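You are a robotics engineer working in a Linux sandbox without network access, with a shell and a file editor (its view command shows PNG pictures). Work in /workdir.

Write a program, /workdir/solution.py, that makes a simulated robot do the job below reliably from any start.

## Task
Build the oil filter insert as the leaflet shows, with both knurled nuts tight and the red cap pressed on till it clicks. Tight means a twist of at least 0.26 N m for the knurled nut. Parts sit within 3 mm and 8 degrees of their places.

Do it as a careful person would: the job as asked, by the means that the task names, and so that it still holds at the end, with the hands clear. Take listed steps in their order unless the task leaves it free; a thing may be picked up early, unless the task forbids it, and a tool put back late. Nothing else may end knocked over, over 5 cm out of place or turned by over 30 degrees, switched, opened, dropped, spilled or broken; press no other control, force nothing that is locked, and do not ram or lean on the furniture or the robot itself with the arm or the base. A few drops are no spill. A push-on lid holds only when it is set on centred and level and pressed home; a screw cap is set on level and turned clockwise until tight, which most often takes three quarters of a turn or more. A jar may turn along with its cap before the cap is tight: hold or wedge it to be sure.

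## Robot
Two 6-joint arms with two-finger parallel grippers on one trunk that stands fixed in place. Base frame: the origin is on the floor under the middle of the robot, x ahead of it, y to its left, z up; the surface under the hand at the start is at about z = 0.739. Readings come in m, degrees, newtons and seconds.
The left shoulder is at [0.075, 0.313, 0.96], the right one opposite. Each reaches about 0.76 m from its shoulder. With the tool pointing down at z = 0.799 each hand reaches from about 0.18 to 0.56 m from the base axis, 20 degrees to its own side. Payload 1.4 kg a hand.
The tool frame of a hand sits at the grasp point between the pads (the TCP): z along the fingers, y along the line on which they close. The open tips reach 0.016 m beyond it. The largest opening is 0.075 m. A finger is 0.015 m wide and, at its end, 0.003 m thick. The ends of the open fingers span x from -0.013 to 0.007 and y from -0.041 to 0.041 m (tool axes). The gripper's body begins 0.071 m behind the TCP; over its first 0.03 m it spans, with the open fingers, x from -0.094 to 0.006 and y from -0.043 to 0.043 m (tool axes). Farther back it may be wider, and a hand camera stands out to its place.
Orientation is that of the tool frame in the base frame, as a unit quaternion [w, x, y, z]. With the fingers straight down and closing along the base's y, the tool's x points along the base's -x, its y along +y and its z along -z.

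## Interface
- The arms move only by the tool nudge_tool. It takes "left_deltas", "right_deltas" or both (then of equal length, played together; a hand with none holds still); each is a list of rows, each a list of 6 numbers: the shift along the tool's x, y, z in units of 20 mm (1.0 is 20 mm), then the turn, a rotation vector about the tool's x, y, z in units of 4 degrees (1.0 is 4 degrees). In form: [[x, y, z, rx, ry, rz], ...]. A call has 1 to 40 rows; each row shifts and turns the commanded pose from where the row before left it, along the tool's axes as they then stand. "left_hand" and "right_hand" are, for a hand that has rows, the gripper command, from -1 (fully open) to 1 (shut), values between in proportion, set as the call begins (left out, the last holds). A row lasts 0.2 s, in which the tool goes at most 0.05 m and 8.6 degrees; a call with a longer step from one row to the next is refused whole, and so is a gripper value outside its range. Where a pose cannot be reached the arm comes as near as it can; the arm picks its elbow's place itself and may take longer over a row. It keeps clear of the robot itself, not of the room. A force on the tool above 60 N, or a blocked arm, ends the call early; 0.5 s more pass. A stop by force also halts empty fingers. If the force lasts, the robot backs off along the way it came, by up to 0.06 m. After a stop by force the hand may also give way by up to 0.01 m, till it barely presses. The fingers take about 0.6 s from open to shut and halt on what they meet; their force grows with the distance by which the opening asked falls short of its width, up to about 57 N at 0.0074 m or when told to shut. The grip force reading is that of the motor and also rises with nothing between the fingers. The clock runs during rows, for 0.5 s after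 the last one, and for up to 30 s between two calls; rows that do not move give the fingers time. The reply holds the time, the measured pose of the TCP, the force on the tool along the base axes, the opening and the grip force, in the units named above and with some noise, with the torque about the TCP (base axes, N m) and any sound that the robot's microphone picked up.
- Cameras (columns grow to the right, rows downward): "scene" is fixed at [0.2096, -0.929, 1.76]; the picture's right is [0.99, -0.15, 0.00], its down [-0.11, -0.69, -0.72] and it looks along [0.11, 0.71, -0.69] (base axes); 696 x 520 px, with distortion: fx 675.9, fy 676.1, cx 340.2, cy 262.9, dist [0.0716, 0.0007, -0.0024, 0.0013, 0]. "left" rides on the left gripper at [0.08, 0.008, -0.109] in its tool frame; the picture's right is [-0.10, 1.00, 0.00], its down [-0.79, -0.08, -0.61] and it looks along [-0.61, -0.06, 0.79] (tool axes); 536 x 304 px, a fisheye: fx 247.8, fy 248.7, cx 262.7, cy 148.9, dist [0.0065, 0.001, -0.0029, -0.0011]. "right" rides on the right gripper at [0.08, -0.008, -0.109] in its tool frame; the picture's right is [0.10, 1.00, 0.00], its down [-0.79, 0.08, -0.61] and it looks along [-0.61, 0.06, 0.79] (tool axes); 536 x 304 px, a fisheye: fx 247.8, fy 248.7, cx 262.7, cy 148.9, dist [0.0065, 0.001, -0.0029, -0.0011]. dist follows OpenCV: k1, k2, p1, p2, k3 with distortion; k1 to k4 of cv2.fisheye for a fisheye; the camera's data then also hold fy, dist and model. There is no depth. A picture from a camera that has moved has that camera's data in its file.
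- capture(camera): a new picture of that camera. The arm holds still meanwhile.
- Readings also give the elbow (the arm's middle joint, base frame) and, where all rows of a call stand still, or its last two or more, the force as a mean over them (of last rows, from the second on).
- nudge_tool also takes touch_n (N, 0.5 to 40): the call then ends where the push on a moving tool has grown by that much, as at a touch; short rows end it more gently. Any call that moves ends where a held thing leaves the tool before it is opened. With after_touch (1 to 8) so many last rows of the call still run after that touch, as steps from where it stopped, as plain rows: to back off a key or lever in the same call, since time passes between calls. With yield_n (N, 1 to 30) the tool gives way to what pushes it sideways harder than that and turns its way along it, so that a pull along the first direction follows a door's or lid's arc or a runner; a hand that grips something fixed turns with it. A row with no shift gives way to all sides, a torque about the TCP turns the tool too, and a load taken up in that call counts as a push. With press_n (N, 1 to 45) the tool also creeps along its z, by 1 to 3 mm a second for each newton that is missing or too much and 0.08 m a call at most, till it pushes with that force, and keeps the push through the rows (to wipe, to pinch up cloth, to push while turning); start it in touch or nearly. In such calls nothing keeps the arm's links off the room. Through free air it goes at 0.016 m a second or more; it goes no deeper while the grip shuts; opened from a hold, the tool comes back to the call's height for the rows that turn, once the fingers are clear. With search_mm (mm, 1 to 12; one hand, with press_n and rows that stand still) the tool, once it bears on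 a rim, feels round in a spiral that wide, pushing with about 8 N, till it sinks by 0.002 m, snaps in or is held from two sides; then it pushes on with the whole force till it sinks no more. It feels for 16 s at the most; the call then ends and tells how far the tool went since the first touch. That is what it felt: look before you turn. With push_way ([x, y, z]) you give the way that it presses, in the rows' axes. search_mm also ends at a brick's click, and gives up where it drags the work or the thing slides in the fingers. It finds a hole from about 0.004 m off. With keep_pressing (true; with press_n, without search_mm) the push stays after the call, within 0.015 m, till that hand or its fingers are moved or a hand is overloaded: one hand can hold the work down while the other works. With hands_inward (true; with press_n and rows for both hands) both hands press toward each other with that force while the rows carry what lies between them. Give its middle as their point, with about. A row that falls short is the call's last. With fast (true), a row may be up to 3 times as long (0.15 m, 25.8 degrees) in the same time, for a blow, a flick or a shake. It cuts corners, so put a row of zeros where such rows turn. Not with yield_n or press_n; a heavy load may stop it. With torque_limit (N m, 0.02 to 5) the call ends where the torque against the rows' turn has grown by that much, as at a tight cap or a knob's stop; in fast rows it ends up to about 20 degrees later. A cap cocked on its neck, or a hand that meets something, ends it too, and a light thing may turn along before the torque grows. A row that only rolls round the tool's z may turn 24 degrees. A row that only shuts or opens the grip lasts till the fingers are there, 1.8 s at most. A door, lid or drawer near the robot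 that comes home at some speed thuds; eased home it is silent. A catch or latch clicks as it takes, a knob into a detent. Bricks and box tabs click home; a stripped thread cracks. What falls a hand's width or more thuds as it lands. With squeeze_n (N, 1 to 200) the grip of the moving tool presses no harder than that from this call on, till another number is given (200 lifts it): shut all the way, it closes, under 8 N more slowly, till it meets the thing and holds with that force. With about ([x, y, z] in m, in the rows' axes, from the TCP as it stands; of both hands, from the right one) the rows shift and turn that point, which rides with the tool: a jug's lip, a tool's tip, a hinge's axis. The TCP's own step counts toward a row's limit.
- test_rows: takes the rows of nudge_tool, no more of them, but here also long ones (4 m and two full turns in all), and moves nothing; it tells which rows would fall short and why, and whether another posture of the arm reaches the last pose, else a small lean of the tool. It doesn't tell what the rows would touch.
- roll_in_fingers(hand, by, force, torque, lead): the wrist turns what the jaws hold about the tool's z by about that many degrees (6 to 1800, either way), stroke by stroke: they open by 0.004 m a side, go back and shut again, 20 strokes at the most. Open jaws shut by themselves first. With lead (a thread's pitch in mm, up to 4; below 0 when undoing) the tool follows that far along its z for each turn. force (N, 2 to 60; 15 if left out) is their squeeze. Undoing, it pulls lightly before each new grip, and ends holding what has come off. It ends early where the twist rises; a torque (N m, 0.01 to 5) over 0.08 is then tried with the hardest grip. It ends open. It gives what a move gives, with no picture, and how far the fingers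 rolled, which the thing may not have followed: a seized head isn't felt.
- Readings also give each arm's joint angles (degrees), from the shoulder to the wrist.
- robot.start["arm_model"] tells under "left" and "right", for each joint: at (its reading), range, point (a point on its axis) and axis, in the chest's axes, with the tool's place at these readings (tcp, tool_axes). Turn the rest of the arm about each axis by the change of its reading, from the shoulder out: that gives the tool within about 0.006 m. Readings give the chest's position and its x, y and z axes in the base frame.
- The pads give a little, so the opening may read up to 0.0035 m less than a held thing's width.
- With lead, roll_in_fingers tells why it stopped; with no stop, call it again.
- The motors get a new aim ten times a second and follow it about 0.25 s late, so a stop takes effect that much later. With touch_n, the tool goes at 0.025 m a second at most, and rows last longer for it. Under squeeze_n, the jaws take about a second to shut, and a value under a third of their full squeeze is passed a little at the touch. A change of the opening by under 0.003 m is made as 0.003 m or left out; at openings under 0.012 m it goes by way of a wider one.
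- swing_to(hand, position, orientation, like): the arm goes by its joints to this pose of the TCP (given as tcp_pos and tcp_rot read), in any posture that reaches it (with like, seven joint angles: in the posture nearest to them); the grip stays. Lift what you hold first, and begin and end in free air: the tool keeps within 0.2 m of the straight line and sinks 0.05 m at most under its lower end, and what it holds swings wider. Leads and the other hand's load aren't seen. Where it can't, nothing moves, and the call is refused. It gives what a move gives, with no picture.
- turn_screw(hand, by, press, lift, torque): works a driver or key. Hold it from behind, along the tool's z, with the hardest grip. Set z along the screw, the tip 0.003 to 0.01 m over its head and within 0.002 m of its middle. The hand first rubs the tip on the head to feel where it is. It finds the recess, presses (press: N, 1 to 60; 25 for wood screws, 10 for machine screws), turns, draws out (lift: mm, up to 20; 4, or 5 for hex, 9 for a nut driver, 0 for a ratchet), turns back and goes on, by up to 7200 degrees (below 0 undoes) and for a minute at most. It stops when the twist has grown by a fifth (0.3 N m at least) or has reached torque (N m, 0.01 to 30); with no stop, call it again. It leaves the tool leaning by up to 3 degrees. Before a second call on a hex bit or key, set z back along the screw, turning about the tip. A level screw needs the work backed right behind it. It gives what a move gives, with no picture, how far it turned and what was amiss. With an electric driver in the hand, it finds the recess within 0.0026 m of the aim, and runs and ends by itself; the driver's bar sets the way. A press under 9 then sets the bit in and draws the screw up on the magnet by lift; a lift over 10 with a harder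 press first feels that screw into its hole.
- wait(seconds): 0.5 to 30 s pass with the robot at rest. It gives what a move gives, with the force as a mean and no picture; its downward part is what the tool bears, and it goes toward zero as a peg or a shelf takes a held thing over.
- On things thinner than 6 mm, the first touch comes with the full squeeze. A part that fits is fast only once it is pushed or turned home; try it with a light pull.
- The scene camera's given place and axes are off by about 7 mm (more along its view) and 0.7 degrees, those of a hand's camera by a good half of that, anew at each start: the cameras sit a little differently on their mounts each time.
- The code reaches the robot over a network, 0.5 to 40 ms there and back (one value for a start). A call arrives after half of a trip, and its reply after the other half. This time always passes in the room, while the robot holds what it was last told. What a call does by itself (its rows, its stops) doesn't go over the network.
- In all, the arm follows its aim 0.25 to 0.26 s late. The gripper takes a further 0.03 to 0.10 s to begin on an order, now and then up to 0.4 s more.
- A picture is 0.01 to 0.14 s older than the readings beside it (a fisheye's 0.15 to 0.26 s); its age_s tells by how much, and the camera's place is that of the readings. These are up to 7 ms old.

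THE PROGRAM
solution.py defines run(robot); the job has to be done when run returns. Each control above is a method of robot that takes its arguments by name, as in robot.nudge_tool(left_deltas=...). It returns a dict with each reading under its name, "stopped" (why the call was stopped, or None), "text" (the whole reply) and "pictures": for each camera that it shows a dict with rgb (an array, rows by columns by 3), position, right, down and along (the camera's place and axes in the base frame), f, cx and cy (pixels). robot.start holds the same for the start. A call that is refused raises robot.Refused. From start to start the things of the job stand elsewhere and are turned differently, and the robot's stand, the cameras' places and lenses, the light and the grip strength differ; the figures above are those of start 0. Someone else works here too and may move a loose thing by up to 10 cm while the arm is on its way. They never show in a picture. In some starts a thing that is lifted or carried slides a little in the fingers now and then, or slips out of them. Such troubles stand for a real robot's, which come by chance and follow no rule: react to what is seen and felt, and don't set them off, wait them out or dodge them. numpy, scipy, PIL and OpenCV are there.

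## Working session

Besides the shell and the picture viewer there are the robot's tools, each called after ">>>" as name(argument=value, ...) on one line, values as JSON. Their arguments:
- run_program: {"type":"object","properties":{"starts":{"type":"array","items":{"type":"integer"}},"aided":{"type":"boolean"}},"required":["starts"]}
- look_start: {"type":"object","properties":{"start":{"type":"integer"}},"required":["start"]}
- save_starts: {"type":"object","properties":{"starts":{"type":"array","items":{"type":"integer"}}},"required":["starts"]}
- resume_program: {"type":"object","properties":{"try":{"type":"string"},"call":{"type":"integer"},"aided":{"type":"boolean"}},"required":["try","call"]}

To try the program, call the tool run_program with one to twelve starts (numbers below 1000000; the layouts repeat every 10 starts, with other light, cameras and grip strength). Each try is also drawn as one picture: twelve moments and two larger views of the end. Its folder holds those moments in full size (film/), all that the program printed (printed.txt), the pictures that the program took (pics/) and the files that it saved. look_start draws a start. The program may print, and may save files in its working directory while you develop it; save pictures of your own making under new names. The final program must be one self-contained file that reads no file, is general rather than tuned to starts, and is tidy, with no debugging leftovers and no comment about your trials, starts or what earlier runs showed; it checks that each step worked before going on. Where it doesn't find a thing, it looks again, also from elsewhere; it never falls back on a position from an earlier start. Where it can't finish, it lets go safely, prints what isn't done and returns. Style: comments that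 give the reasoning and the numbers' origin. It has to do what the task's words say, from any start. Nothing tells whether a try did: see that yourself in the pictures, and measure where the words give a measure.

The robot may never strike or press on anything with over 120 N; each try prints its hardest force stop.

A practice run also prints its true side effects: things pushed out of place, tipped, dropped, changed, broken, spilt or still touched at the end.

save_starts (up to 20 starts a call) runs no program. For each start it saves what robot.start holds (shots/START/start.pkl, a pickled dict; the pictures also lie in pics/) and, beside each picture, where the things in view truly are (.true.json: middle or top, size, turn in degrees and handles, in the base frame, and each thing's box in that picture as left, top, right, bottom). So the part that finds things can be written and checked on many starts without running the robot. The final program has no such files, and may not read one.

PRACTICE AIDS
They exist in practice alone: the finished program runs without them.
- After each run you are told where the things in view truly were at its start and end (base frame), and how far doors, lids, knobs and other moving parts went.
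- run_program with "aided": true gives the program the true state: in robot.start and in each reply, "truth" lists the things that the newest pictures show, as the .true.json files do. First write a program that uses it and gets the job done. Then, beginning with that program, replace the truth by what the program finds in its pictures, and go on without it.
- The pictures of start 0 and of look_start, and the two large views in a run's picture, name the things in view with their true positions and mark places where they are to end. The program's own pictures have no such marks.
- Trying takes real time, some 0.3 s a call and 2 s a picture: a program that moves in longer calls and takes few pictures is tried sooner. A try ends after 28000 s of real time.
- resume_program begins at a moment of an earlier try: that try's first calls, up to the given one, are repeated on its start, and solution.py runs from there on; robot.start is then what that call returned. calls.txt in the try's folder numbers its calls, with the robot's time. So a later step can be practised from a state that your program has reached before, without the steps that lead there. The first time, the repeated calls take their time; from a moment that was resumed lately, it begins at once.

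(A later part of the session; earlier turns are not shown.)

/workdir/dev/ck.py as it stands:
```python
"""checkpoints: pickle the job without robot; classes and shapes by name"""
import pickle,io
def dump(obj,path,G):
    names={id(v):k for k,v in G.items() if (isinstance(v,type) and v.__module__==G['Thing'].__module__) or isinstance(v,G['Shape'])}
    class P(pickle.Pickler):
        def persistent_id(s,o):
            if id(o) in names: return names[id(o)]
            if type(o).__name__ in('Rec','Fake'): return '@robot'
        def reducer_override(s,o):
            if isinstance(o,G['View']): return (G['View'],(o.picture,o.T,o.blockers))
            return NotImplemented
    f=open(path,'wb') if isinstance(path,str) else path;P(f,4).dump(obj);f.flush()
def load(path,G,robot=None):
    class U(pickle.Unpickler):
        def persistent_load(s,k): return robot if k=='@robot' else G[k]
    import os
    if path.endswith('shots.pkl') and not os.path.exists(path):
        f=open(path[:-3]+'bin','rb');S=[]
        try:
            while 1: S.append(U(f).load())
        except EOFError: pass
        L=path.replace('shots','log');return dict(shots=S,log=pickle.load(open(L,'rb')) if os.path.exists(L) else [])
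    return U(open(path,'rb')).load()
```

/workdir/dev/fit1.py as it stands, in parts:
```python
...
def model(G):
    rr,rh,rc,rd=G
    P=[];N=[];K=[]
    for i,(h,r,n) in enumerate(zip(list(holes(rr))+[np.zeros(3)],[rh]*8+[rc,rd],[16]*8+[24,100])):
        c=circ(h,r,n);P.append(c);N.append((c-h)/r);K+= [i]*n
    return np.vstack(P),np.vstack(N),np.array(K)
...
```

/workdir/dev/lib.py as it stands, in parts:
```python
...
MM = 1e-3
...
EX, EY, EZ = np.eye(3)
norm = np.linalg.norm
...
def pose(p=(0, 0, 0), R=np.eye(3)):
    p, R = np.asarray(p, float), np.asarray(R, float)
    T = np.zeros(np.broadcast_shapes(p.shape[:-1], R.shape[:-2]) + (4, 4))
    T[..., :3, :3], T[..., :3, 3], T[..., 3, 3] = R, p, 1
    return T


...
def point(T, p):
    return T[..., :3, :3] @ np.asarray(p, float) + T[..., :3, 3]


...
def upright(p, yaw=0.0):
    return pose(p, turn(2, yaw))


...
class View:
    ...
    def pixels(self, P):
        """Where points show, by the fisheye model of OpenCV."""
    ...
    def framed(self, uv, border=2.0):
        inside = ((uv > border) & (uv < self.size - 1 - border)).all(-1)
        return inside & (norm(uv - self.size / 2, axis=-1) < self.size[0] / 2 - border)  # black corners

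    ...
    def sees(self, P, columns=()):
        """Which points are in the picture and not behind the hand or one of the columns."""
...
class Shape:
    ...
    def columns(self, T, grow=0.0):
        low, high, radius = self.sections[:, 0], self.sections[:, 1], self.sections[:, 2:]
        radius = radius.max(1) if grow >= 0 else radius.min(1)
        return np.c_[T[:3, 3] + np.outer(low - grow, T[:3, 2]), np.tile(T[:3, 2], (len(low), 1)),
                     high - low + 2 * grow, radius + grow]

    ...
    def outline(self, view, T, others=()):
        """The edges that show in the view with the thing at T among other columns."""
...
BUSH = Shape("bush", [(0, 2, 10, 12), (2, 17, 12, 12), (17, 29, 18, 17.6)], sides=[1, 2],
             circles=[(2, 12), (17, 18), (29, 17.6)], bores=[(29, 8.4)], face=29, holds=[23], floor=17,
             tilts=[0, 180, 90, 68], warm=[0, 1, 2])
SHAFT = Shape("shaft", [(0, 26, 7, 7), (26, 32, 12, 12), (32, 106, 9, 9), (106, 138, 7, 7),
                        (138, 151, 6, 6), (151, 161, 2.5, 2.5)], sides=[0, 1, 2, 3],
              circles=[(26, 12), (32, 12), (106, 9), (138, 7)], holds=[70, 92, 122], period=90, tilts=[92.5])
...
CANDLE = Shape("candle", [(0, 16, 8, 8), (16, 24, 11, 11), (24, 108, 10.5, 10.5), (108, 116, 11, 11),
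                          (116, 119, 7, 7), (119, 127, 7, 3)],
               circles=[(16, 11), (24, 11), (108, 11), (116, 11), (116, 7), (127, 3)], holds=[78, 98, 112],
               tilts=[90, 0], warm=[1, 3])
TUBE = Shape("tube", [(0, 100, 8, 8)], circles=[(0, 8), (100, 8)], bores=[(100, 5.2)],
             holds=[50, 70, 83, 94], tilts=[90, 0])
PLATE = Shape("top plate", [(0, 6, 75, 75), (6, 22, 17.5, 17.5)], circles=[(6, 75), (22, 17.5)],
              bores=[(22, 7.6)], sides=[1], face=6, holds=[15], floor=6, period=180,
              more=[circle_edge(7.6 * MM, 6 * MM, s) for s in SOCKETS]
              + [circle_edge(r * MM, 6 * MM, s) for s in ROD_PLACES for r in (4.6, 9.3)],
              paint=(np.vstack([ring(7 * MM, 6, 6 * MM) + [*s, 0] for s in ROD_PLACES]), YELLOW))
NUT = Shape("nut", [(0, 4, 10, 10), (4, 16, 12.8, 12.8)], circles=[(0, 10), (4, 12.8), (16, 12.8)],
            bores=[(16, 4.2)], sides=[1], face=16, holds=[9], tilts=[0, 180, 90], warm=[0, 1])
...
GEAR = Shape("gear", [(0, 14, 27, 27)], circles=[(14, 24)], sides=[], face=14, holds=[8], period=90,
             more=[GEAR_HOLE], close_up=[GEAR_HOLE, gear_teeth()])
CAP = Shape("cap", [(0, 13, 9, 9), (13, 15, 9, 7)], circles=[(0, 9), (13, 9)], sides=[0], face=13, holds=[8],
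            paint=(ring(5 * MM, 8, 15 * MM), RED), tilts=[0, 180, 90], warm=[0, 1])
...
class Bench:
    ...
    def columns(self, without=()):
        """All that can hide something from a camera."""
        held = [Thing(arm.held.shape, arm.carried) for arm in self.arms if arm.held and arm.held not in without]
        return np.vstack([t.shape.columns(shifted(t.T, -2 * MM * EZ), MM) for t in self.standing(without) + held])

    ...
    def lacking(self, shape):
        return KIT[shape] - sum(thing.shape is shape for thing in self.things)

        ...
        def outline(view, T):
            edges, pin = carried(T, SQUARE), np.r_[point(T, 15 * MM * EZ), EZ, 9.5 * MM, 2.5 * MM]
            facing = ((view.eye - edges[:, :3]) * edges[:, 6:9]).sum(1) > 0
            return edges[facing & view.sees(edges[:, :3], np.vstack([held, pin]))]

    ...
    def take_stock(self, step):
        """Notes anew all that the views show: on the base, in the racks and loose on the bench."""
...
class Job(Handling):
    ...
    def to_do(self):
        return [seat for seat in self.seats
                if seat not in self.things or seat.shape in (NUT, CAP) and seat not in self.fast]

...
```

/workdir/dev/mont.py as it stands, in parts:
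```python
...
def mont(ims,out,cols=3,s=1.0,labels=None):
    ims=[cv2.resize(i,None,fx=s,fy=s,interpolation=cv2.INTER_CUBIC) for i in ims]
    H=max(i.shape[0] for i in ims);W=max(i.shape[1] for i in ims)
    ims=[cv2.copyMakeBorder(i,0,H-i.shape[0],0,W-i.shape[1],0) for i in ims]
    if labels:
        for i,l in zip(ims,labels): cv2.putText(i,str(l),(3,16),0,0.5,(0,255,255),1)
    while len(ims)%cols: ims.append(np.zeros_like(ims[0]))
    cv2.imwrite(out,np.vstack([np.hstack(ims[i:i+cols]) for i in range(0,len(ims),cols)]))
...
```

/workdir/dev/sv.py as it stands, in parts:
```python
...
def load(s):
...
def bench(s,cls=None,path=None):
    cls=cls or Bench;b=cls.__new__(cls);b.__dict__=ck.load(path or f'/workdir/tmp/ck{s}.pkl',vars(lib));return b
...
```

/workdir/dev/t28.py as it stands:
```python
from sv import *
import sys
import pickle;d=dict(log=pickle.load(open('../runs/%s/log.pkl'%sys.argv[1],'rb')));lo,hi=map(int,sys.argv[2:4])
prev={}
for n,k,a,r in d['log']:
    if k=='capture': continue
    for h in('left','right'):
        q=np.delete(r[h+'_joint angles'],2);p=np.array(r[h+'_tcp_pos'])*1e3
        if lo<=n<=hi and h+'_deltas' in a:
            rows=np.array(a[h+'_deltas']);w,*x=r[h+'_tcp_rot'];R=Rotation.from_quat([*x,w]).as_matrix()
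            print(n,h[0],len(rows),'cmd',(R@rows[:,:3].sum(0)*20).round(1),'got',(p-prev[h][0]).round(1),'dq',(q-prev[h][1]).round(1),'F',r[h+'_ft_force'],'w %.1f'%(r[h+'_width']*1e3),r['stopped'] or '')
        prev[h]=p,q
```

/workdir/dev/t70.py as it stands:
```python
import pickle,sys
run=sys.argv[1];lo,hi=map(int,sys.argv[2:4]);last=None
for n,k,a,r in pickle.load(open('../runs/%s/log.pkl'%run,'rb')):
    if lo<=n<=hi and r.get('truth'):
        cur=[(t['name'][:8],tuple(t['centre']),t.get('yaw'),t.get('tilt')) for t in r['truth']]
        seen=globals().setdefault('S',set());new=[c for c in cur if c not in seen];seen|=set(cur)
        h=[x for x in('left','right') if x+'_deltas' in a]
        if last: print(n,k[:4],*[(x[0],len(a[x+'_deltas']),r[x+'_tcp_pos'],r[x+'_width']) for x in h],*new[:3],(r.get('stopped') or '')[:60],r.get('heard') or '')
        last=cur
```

```bash
cd /workdir/dev && grep "^570" ../runs/056_start58/log.txt | cut -c1-260; python3 t28.py 056_start58 588 597 | cut -c1-130; python3 t70.py 056_start58 586 597 | cut -c1-260; echo; grep "^416" ../runs/056_start54/log.txt | cut -c1-260; python3 t70.py 056_start54 423 431 | cut -c1-260
```

```text
570 stock 16 seat top  1.5,-0.2,-7.4 33 seat tube -0.2,-1.0,-0.3 80 seat tube 0.4,-1.0,0.0 80 seat cand -0.2,-0.0,0.5 82 seat cand -0.2,0.2,1.0 79 seat cand -0.5,-1.0,0.5 83 seat cand -0.5,-0.2,0.5 83 seat cand -0.1,0.3,-0.2 77 seat cand 0.2,-0.9,-0.0 81 seat 
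570 top p r 30/15  seen 0.0,0.5,0.1 88 at -2.1,-0.1,-2.1 grip -0.5,0.4,-0.0 91  grip -0.0,-0.0,-0.1 87  hover 0.3,0.4,38.4 grip 1.0,0.0,-0.9 86  grip -0.0,0.0,0.0 85  TROUBLE 596 the right arm was stopped in row 4 (right hand): the force on the tool passed its
588 r 4 cmd [ 0.7 -1.3 -2.2] got [ 0.8 -0.6 -2. ] dq [-0.1  0.   0.5 -0.5  0.   0. ] F [1.4, 1.1, -2.1] w 35.4 
589 r 5 cmd [ -1.1   0.9 -12.1] got [ -1.4  -0.2 -14.1] dq [ 0.1  0.   3.1 -2.6 -0.1  0. ] F [0.9, -0.1, -2.3] w 35.6 
590 r 6 cmd [ -3.2   2.9 -33.6] got [  0.5   0.5 -12.5] dq [ 0.2 -0.9  4.5 -4.5  0.7  0.3] F [1.5, 1.7, -0.7] w 35.4 stopped in ro
591 r 7 cmd [ 1.6 -3.3 43.5] got [-6.8 -6.9 28.2] dq [ -0.3   1.7 -10.2  11.8  -0.4  -0.2] F [-1.1, 0.0, -2.3] w 35.4 
594 r 5 cmd [ 0.1 -0.3 17.4] got [ 2.1  0.2 20.9] dq [-0.1  1.2 -6.9  5.1  0.1  0. ] F [-1.1, -1.3, -4.0] w 35.4 
597 r 26 cmd [  99.  -321.5 -171.3] got [  30.1 -340.9 -167.3] dq [-44.   -3.6  44.9 -32.  -26.7 -59.7] F [-0.1, -0.5, -1.9] w 35.
587 nudg ('r', 4, [0.5058, 0.0006, 0.945], 0.0354) ('top plat', (0.51, 0.003, 0.929), -93.0, 0)  
588 nudg ('r', 4, [0.5066, -0.0, 0.943], 0.0354) ('top plat', (0.511, 0.003, 0.927), -93.0, 0)  
589 nudg ('r', 5, [0.5052, -0.0002, 0.9289], 0.0356) ('top plat', (0.51, 0.002, 0.913), -93.0, 1)  
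590 nudg ('r', 6, [0.5057, 0.0003, 0.9164], 0.0354) ('filter c', (0.548, 0.049, 0.828), -82.0, 1) ('filter c', (0.568, 0.017, 0.826), -88.0, 0) ('filter c', (0.566, -0.019, 0.826), -43.0, 0) stopped in row 4 (right hand): the force on the tool passed  
591 nudg ('r', 7, [0.4989, -0.0066, 0.9446], 0.0354) ('filter c', (0.548, 0.049, 0.826), -78.0, 0) ('bronze b', (0.509, 0.005, 0.792), -27.0, 7) ('drive sh', (0.505, -0.001, 0.862), 103.0, 5)  
592 wait  
593 capt  
594 nudg ('r', 5, [0.501, -0.0064, 0.9655], 0.0354) ('bronze b', (0.509, 0.005, 0.792), -27.0, 6) ('drive sh', (0.509, -0.001, 0.861), 103.0, 5) ('top plat', (0.504, -0.004, 0.95), -93.0, 2)  
595 wait  
596 capt  
597 nudg ('r', 26, [0.5311, -0.3473, 0.7982], 0.0354) ('bronze b', (0.51, -0.001, 0.786), -28.0, 25) ('drive sh', (0.518, -0.033, 0.848), 77.0, 29) ('top plat', (0.532, -0.342, 0.785), -73.0, 1)  

416 candl r 15/98  seen -1.1,0.9,0.6 87 at 0.6,-0.3,0.3 grip -0.4,0.4,-0.6 79 B TROUBLE 428 the candle slipped out of the fingers
424 nudg ('r', 4, [0.4517, -0.1639, 0.8437], 0.0208) ('filter c', (0.453, -0.162, 0.807), -92.0, 0)  
425 nudg ('r', 10, [0.4488, -0.1652, 0.8684], 0.0208) ('filter c', (0.449, -0.163, 0.832), -92.0, 0)  
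426 wait  
427 capt  
428 nudg ('r', 22, [0.4247, -0.1177, 0.9388], 0.0) ('filter c', (0.438, -0.05, 0.823), -87.0, 0) ('filter c', (0.834, -0.881, 0.803), 136.0, 54) stopped in row 6 (right hand): the held thing left the tool; thud, thud, thud, thud
429 nudg ('r', 23, [0.313, -0.4837, 1.0343], 0.0) ('filter c', (-0.507, -0.879, 0.007), -13.0, 90)  thud, thud
430 nudg ('l', 17, [0.4441, 0.3353, 0.967], 0.031) ('filter c', (-0.504, -0.879, 0.007), -13.0, 90)  
431 wait  
```

```bash
cd /workdir/dev && cat ../runs/0{35,36,37,38,39,40}_start33/log.txt | grep "^X" | awk '{c[$2]++;e[$2]+=$3} END{for(k in c) print k,c[k],e[k]}' | tr '\n' ';'; echo; grep "^401" ../runs/056_start58/log.txt | cut -c1-260; python3 t28.py 056_start58 417 424 | cut -c1-130;python3 t70.py 056_start58 416 424 | cut -c1-200; python3 t28.py 056_start51 131 136 | cut -c1-130; python3 t70.py 056_start51 130 136 | cut -c1-200; python3 -c "import mujoco" 
```

```text
A 4 1;Ct 5 0;B 12 2;C 3 0;D 3 0;Ft 4 2;F 10 3;At 6 2;
401 candl r 20/78  seen -0.1,-0.0,0.2 86 at 0.9,-0.2,0.0 grip -0.2,0.4,-0.4 76 B grip -0.1,-0.1,-0.2 69 B hover 1.1,0.4,21.2 caught 7.9,8.7,16.4 end -0.6,0.1,0.5 askew 0.11 seen 0.2,-0.1,0.1 81
417 r 7 cmd [ -2.4   2.1 -26.4] got [ -0.8   1.6 -24.5] dq [ 0.3  1.1  3.6 -4.1  0.  -0.1] F [-0.3, 0.1, -0.6] w 20.8 
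418 r 4 cmd [-0.2  1.4 -1.9] got [-0.7  2.  -3.1] dq [ 0.1  0.6 -0.6  0.2 -0.2  0.1] F [-2.3, -2.1, -1.2] w 20.8 
419 r 4 cmd [ 2.4 -1.1  3.8] got [2.3 0.2 0.5] dq [-0.1  0.   0.1 -0.6  0.4  0.3] F [-1.3, -1.0, -0.7] w 20.8 
420 r 4 cmd [ 1.  -2.2 -2.5] got [ 0.4 -1.4 -1. ] dq [-0.1  0.   0.2 -0.1 -0.2 -0.4] F [-2.1, -1.2, -1.8] w 20.8 
421 r 5 cmd [ -2.2   1.3 -18. ] got [ 5.3  5.9 -4.7] dq [ 0.   0.   1.4 -3.5 -0.3  0.1] F [2.6, 3.4, 3.0] w 20.8 
422 r 4 cmd [-0.4  2.7 14.3] got [-6.  -3.9  0.4] dq [ 0.2  0.2 -0.7  2.6  0.2  0. ] F [-1.3, -0.5, -1.5] w 20.8 
423 r 5 cmd [ -6.1  -5.  -12.6] got [-1.9 -1.1 -6.1] dq [ 0.   0.5  0.3 -0.2 -0.1  0. ] F [0.9, -0.5, 0.0] w 20.8 
424 r 4 cmd [  6.4   2.4 -10.5] got [  1.4  -0.8 -10.4] dq [-0.1  0.2  2.  -2.5  0.1 -0.1] F [2.5, 1.7, 3.7] w 20.8 
417 nudg ('r', 7, [0.4539, 0.0256, 0.8703], 0.0208) ('filter c', (0.455, 0.022, 0.85), -58.0, 1)  
418 nudg ('r', 4, [0.4532, 0.0276, 0.8672], 0.0208) ('filter c', (0.454, 0.025, 0.847), -58.0, 1)  
419 nudg ('r', 4, [0.4555, 0.0278, 0.8677], 0.0208) ('filter c', (0.456, 0.025, 0.847), -58.0, 1)  
420 nudg ('r', 4, [0.4559, 0.0264, 0.8667], 0.0208) ('filter c', (0.456, 0.025, 0.846), -58.0, 1)  
421 nudg ('r', 5, [0.4612, 0.0323, 0.862], 0.0208) ('filter c', (0.478, 0.053, 0.826), -58.0, 1) ('filter c', (0.462, 0.031, 0.842), -58.0, 2)  
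422 nudg ('r', 4, [0.4552, 0.0284, 0.8624], 0.0208) ('filter c', (0.456, 0.026, 0.842), -58.0, 1)  
423 nudg ('r', 5, [0.4533, 0.0273, 0.8563], 0.0208) ('filter c', (0.454, 0.024, 0.836), -58.0, 1)  
424 nudg ('r', 4, [0.4547, 0.0265, 0.8459], 0.0208) ('filter c', (0.455, 0.024, 0.826), -58.0, 1)  
131 l 4 cmd [ 0.2  0.2 -0.9] got [ 0.8 -0.6 -0.7] dq [ 0.   0.   0.4 -0.7  0.   0.4] F [0.6, -0.7, -0.9] w 34.8 
132 l 4 cmd [  0.1   0.2 -11.6] got [ 3.2 -1.6 -2. ] dq [ 0.   0.1  0.6 -1.9  0.   0. ] F [1.5, -0.8, 0.5] w 34.8 
133 l 4 cmd [ 4.   2.4 14.6] got [-1.6  4.7  0.9] dq [-0.4 -0.1 -0.4  1.6 -0.2 -0.1] F [-0.7, 0.2, -1.6] w 34.8 
134 l 5 cmd [-12.6   7.1 -20.6] got [-2.4  0.3 -5.6] dq [ 0.1  0.3  0.5 -0.1 -0.3 -0.1] F [1.4, -1.5, 0.5] w 34.8 
135 l 4 cmd [  8.  -10.4  -3.4] got [  0.3  -2.1 -12.3] dq [ 0.2  1.1  0.7 -2.1  0.2  0.1] F [-7.7, 5.6, 1.9] w 34.8 
136 l 4 cmd [-5.2  3.  -8.2] got [-0.6 -1.  -0.2] dq [ 0.1  0.1 -0.1  0.   0.2  0.1] F [-3.3, 1.2, -0.3] w 34.8 
131 nudg ('l', 4, [0.5811, -0.0057, 0.8173], 0.0348) ('bronze b', (0.588, -0.002, 0.79), -112.0, 1)  
132 nudg ('l', 4, [0.5843, -0.0073, 0.8153], 0.0348) ('bronze b', (0.592, -0.004, 0.789), -112.0, 2)  
133 nudg ('l', 4, [0.5827, -0.0026, 0.8162], 0.0348) ('bronze b', (0.589, 0.0, 0.789), -112.0, 1)  
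134 nudg ('l', 5, [0.5803, -0.0023, 0.8106], 0.0348) ('bronze b', (0.587, 0.001, 0.784), -112.0, 0)  
135 nudg ('l', 4, [0.5806, -0.0044, 0.7983], 0.0348) ('bronze b', (0.588, 0.0, 0.772), -112.0, 0)  
136 nudg ('l', 4, [0.58, -0.0054, 0.7981], 0.0348)  
```

```bash
cd /workdir/dev && cat stray.py t75.py; for s in 50 53 56 57 58 52 54 51; do echo -n "$s: "; ls ../runs/056_start$s | grep "^st" | tr '\n' ' '; echo; done
```

```text
from sv import *
WORK=np.array(WORK_AREA)
def rim_points(shape):
    """rows of z, radius, angle"""
    rows=[]
    for z in np.linspace(0,shape.height,int(shape.height/(18*MM))*2+5)[1::2]:
        r=next(s[2] for s in shape.sections if s[1]>=z)
        rows+=[(z,r,0),(z,r,np.pi)]
    for z,r,sign in((0,shape.sections[0,2],-1),(shape.height,shape.sections[-1,3],1)):
        rows+=[(z,r,sign*a) for a in np.linspace(0,np.pi,3+2*min(int(r/(6*MM)),2))[1:-1]]
    return np.array(rows).T
class Lead:
    def __init__(s,view,blur):
        gx,gy=view.slopes();e=((gx+1j*gy)**2).mean(2);e=e/(abs(e)+.07**2)
        s.view=view;s.edges=cv2.GaussianBlur(np.dstack([e.real,e.imag,abs(e)]),(0,0),blur)
def field(view,blur):
    gx,gy=view.slopes();e=((gx+1j*gy)**2).mean(2);e=e/(abs(e)+.07**2)
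    return cv2.GaussianBlur(np.dstack([e.real,e.imag,abs(e)]),(0,0),blur)
def rim_score(view,shape,middles,axes,blur):
    z,r,a=np.float32(rim_points(shape))
    ends=np.complex64(view.pixels(middles[:,None]+axes[:,None]*[[-.5],[.5]]*shape.height)@[1,1j])
    along=ends[:,1:]-ends[:,:1];way=along/(abs(along)+1e-9)
    far=np.float32(norm(middles-view.eye,axis=1,keepdims=True))
    round_=np.float32(abs(((middles-view.eye)*axes).sum(1,keepdims=True)))/far+1e-3
    uv=ends[:,:1]+along*(z/np.float32(shape.height))+way*np.float32(view.focus[0])/far*r*(1j*np.cos(a)+round_*np.sin(a))
    normal=(way*(1j*round_*np.cos(a)+np.sin(a)))**2
    e=sample(field(view,blur),np.stack([uv.real,uv.imag],-1))
    return ((e[...,0]*normal.real+e[...,1]*normal.imag)/(abs(normal)+1e-12)).mean(1)
def search(b,shape,dbg=None):
    rng=np.random.default_rng(0);t0=time.time()
    STEP=10*MM;axes=[np.arange(lo,hi,STEP) for lo,hi in zip((*WORK[0],10*MM),(*WORK[1],0.1))]
    spots=grid(*axes);posts=np.vstack([b.fences]+[t.shape.posts(t.T) for t in b.standing()]);columns=b.columns()
    spots=spots[post_gaps(spots[:,None],np.zeros(1),posts).min(1)>3*MM]
    W=np.array([v.sees(spots,columns)*(norm(spots-v.eye,axis=1)<.5) for v in b.views])
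    busy=np.array([sample(field(v,6),v.pixels(spots))[:,2] for v in b.views])
    busy=np.exp((W*np.log(busy+.01)).sum(0)/(W.sum(0)+1e-9))*(W.sum(0)>1)
    p=busy**3
    if dbg is not None: k=norm(spots-dbg,axis=1).argmin();print(' busy %.2f views %d rank %.3f share %.4f'%(busy[k],W[:,k].sum(),(busy>busy[k]).mean(),p[norm(spots-dbg,axis=1)<.015].sum()/p.sum()),'%.1fs'%(time.time()-t0),end='')
    home=rng.choice(len(spots),200000,p=p/p.sum())
    middles=spots[home]+rng.uniform(-.5,.5,(len(home),3))*STEP
    axes=unit(rng.normal(size=(len(home),3))*[1,1,.3 if shape.height>.05 else 1])
    for blur,keep,brood in((2.5,3000,20),(2,1000,20),(1.5,300,40),(1,100,60),(.7,12,1)):
        score=np.zeros(len(home))
        for v,w in zip(b.views,W):
            k=w[home]
            if k.any(): score[k]+=rim_score(v,shape,middles[k],axes[k],blur)
        score/=W.sum(0)[home]+1
        order=np.argsort(-score)[:10*keep+1000]
        if keep<=1000:
            balls=middles[order,None]+axes[order,None]*np.linspace(-.35,.35,5)[:,None]*shape.height
            order=order[np.minimum(post_gaps(balls,np.zeros(5),posts).min(1),balls[...,2].min(1))>3*MM]
        cell=np.round(middles[order]/(30*MM if brood==1 else 6*MM))@[1e6,1e3,1]
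        order=order[np.sort(np.unique(cell,return_index=True)[1])][:keep]
        if dbg is not None: d=norm(middles[order]-dbg,axis=1)<(.02 if shape.height>.05 else .008);print(' |',d.argmax() if d.any() else '-','%.2f/%.2f'%(score[order][d].max(initial=0),score[order][~d].max(initial=0)),end='')
        order=np.repeat(order,brood);home=home[order];noise=rng.normal(size=(3,len(order),3))*blur*(np.arange(len(order))%brood>0)[:,None]
        middles=middles[order]+noise[0]*MM+axes[order]*noise[2][:,:1]*shape.height/25;axes=unit(axes[order]+noise[1]*2*MM/shape.height)
    print(' %.1fs'%(time.time()-t0))
    return middles,axes
CASES=[('033_start34',471),('033_start35',739),('033_start36',507),('033_start39',255),('049_start41',402),('049_start46',171),('049_start49',216)]
NAMES=dict(shaft=SHAFT,bush=BUSH,candle=CANDLE,tube=TUBE,nut=NUT,cap=CAP,wheel=GEAR,plate=PLATE)
def case(run,s):
    b=bench(0,Job,'../runs/%s/st%d.pkl'%(run,s));log=pickle.load(open('../runs/%s/log.pkl'%run,'rb'))
    F=[a.foot for a in b.arms];A,B=(a.model.stand[:3,3] for a in b.arms)
    W=upright((A+B)/2,np.arctan2(*(A-B)[[1,0]])-np.pi/2)@pose(-(F[0]+F[1])/2)
    odd=sorted({(t['name'].split()[-1],tuple(t['centre']),t.get('yaw'),t.get('tilt')) for n,k,a,r in log if s-45<=n<=s for t in r.get('truth') or [] if (t.get('tilt') or 0)>12 and t['name'].split()[-1] in NAMES and t['centre'][2]>.6})
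    return b,[(NAMES[n],point(W,c),tilt) for n,c,yaw,tilt in odd]
lib.note=lib.say=lambda *a,**k:0
if __name__=='__main__':
  for run,s in CASES:
    b,odd=case(run,s);b.take_stock(b.to_do()[0].shape)
    for shape,c,tilt in odd:
        print(run[-2:],shape.name,(c*1e3).round(),tilt,end='');search(b,shape,c)
from stray import *
for run,s in CASES:
    b,odd=case(run,s);b.take_stock(b.to_do()[0].shape)
    for shape,c,tilt in odd:
        t0=time.time();posts=np.vstack([t.shape.posts(t.T) for t in b.standing()])
        S=Search(b.views,*WORK_AREA,posts,b.fences,b.columns());t1=time.time();P=S.poses(shape,b.rng);sc=S.scores(shape,P,.5)
        M=point(P,shape.height/2*EZ);keep=[]
        for k in range(len(P)):
            if all(norm(M[k]-M[j])>shape.height/4+.015 for j in keep): keep.append(k)
        print(run[-2:],shape.name,tilt,*['%.2f@%.0f/%.0f'%(sc[k],norm(M[k]-c)*1e3,lean_of(P[k])/DEG) for k in keep[:4]],'%.1f %.1fs'%(t1-t0,time.time()-t1))
import resource;print(resource.getrusage(0).ru_maxrss/1e3)
50: st109.pkl st279.pkl st559.pkl st626.pkl st705.pkl 
53: st1002.pkl st1080.pkl st109.pkl st1188.pkl st1297.pkl st1403.pkl st1481.pkl st173.pkl st272.pkl st352.pkl st508.pkl st792.pkl st874.pkl 
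56: st109.pkl st173.pkl st241.pkl 
57: st109.pkl st173.pkl st276.pkl 
58: st109.pkl st173.pkl st570.pkl st667.pkl st755.pkl 
52: st1002.pkl st109.pkl st1164.pkl st1253.pkl st202.pkl st281.pkl st508.pkl st774.pkl st865.pkl 
54: st1059.pkl st109.pkl st1136.pkl st1268.pkl st162.pkl st478.pkl st551.pkl st628.pkl st701.pkl st813.pkl st958.pkl 
51: st109.pkl st380.pkl st459.pkl st567.pkl st695.pkl st832.pkl 
```

```bash
cd /workdir/dev && cat mont.py; python3 - <<'E'
import pickle
L=pickle.load(open('../runs/056_start50/log.pkl','rb'))
print([t for t in L[-1][3]['truth'] if 'plate' in t['name']] or [t for n,k,a,r in L[::-1] for t in r.get('truth') or [] if 'plate' in t['name']][:1])
E
```

```text
import sys,cv2,numpy as np
def mont(ims,out,cols=3,s=1.0,labels=None):
    ims=[cv2.resize(i,None,fx=s,fy=s,interpolation=cv2.INTER_CUBIC) for i in ims]
    H=max(i.shape[0] for i in ims);W=max(i.shape[1] for i in ims)
    ims=[cv2.copyMakeBorder(i,0,H-i.shape[0],0,W-i.shape[1],0) for i in ims]
    if labels:
        for i,l in zip(ims,labels): cv2.putText(i,str(l),(3,16),0,0.5,(0,255,255),1)
    while len(ims)%cols: ims.append(np.zeros_like(ims[0]))
    cv2.imwrite(out,np.vstack([np.hstack(ims[i:i+cols]) for i in range(0,len(ims),cols)]))
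if __name__=='__main__':
    out,cols,s=sys.argv[1],int(sys.argv[2]),float(sys.argv[3]);f=sys.argv[4:]
    mont([cv2.imread(x) for x in f],out,cols,s,[x.split('/')[-1][:-4] for x in f])
[{'name': 'top plate', 'centre': [0.517, -0.118, 0.764], 'size': [0.15, 0.15, 0.022], 'yaw': -88.0, 'tilt': 10, 'foot_top_z': [0.739, 0.788]}]
```

```bash
cd /workdir/dev && cat > cases.py <<'E'
from sv import *
lib.note=lib.say=lambda *a,**k:0
NAMES=dict(shaft=SHAFT,bush=BUSH,candle=CANDLE,tube=TUBE,nut=NUT,cap=CAP,wheel=GEAR,plate=PLATE)
CASES=[('033_start34',471),('033_start35',739),('033_start36',507),('033_start39',255),('049_start41',402),('049_start46',171),('049_start49',216),('055_start46',173),('055_start46',277)]+[('056_start%d'%s,n) for s,ns in {50:(279,626),52:(202,508,1164),53:(173,272,508,1002),54:(1059,),55:(173,390),56:(173,),57:(173,276),58:(173,667),59:(852,)}.items() for n in ns]
def case(run,s):
    """bench after take_stock, and the truly stray things (shape, middle, tilt, yaw)"""
    import glob
    s=min((int(f.split('/st')[-1][:-4]) for f in glob.glob('../runs/%s/st*.pkl'%run)),key=lambda n:abs(n-s))
    f='../tmp/case_%s_%d.pkl'%(run,s)
    if os.path.exists(f):
        b=Job.__new__(Job);b.__dict__,odd=ck.load(f,vars(lib));return b,odd
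    b=bench(0,Job,'../runs/%s/st%d.pkl'%(run,s));log=pickle.load(open('../runs/%s/log.pkl'%run,'rb'));b.tried=[]
    F=[a.foot for a in b.arms];A,B=(a.model.stand[:3,3] for a in b.arms)
    W=upright((A+B)/2,np.arctan2(*(A-B)[[1,0]])-np.pi/2)@pose(-(F[0]+F[1])/2)
    b.take_stock(b.to_do()[0].shape)
    tr={(t['name'].split()[-1],tuple(t['centre']),t.get('yaw'),t.get('tilt') or 0) for n,k,a,r in log if s-45<=n<=s for t in r.get('truth') or [] if t['name'].split()[-1] in NAMES and t['centre'][2]>.6 and 'clamping' not in t['name'] and 'cooler' not in t['name']}
    tr=[(NAMES[n],point(W,c),tilt,yaw) for n,c,yaw,tilt in sorted(tr)]
    d=lambda x:min([t.middle-x[1] for t in b.things if t.shape is x[0]]+[EZ],key=norm)
    off=np.median([d(x) for x in tr if norm(d(x))<.012],0)
    odd=[]
    for x in tr:
        if b.lacking(x[0])>0 and norm(d(x)-off)>.006 and abs(x[1][1])<.6 and not any(o[0] is x[0] and norm(o[1]-x[1]-off)<.01 for o in odd): odd.append((x[0],x[1]+off,*x[2:]))
    ck.dump((b.__dict__,odd),f,vars(lib));return b,odd
def crops(b,c,size,n=2,outline=None):
    cols=b.columns();V=sorted(b.views,key=lambda v:norm(v.eye-c)-v.sees(c[None]+5*MM*EZ,cols)[0]-v.framed(v.pixels(c),25))[:n];ims=[]
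    for v in V:
        u=v.pixels(c);s=200/(size*v.focus[0]/norm(v.eye-c));A=np.array([[s,0,100-u[0]*s],[0,s,100-u[1]*s]])
        im=cv2.warpAffine(((v.picture['rgb'][...,::-1]/255.)**.8*255).astype(np.uint8),A,(200,200),flags=cv2.INTER_CUBIC)
        if outline:
            for p in v.pixels(outline(v)[:,:3])@A[:,:2].T+A[:,2]: cv2.circle(im,tuple((p*8).round().astype(int).tolist()),4,(0,255,0),-1,cv2.LINE_AA,3)
        ims.append(im[::-1,::-1].copy())
    return ims
if __name__=='__main__':
    ims=[];L=[]
    for k,(run,s) in enumerate(CASES):
        b,odd=case(run,s);print(k,run[-2:],s,[(x[0].name,(x[1]*1e3).round().astype(int).tolist(),x[2]) for x in odd])
        for x in odd: ims+=crops(b,x[1],1.3*max(x[0].height,2*x[0].radius)+.05);L+=['%d %s'%(k,x[0].name),'']
    mont(ims,'../tmp/m.png',10,labels=L)
E
time python3 cases.py
```

```text
0 34 471 [('bush', [-26, 38, 54], 0), ('shaft', [-203, 344, 10], 92)]
1 35 739 [('bush', [5, 28, 55], 68), ('candle', [-107, 54, 11], 90), ('candle', [-71, 216, 35], 90), ('cap', [-160, 149, 8], 0), ('top plate', [-167, 113, 13], 173), ('shaft', [-153, -7, 10], 92)]
2 36 507 [('bush', [-78, 126, 16], 68)]
3 39 255 [('bush', [30, -1, 55], 68), ('shaft', [127, 192, 9], 92)]
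4 41 402 [('candle', [45, 135, 11], 90)]
5 46 171 [('bush', [-149, 17, 18], 90)]
6 49 216 [('bush', [2, 2, 47], 25)]
7 46 173 [('bush', [-212, 81, 18], 90)]
8 46 277 [('shaft', [-125, 219, 33], 92)]
9 50 279 [('candle', [-49, 209, 88], 0)]
10 50 626 [('top plate', [32, -171, 25], 10)]
11 52 202 [('shaft', [-46, 56, 120], 0)]
12 52 508 [('candle', [5, -276, 28], 102)]
13 52 1164 [('cap', [58, 3, 155], 0)]
14 53 173 [('bush', [-149, -11, 16], 76)]
15 53 272 [('shaft', [9, 274, 81], 0)]
16 53 508 [('candle', [26, 138, 63], 0)]
17 53 1002 [('gear', [-15, -40, 170], 138)]
18 54 1059 [('cap', [-11, -6, 185], 0)]
19 55 173 [('bush', [29, 219, 16], 68)]
20 55 390 [('candle', [-31, 150, 71], 0), ('candle', [2, 323, 10], 90), ('candle', [61, -24, 87], 0), ('candle', [62, 14, 87], 0)]
21 56 173 [('bush', [-99, 8, 15], 68)]
22 57 173 [('bush', [-180, -85, 17], 90)]
23 57 276 [('shaft', [2, 276, 80], 0)]
24 58 173 [('bush', [-27, 16, 55], 0)]
25 58 667 [('bush', [0, -3, 48], 25), ('shaft', [10, -34, 110], 29)]
26 59 852 []
real	8m19.504s
user	7m35.522s
sys	0m43.788s
```

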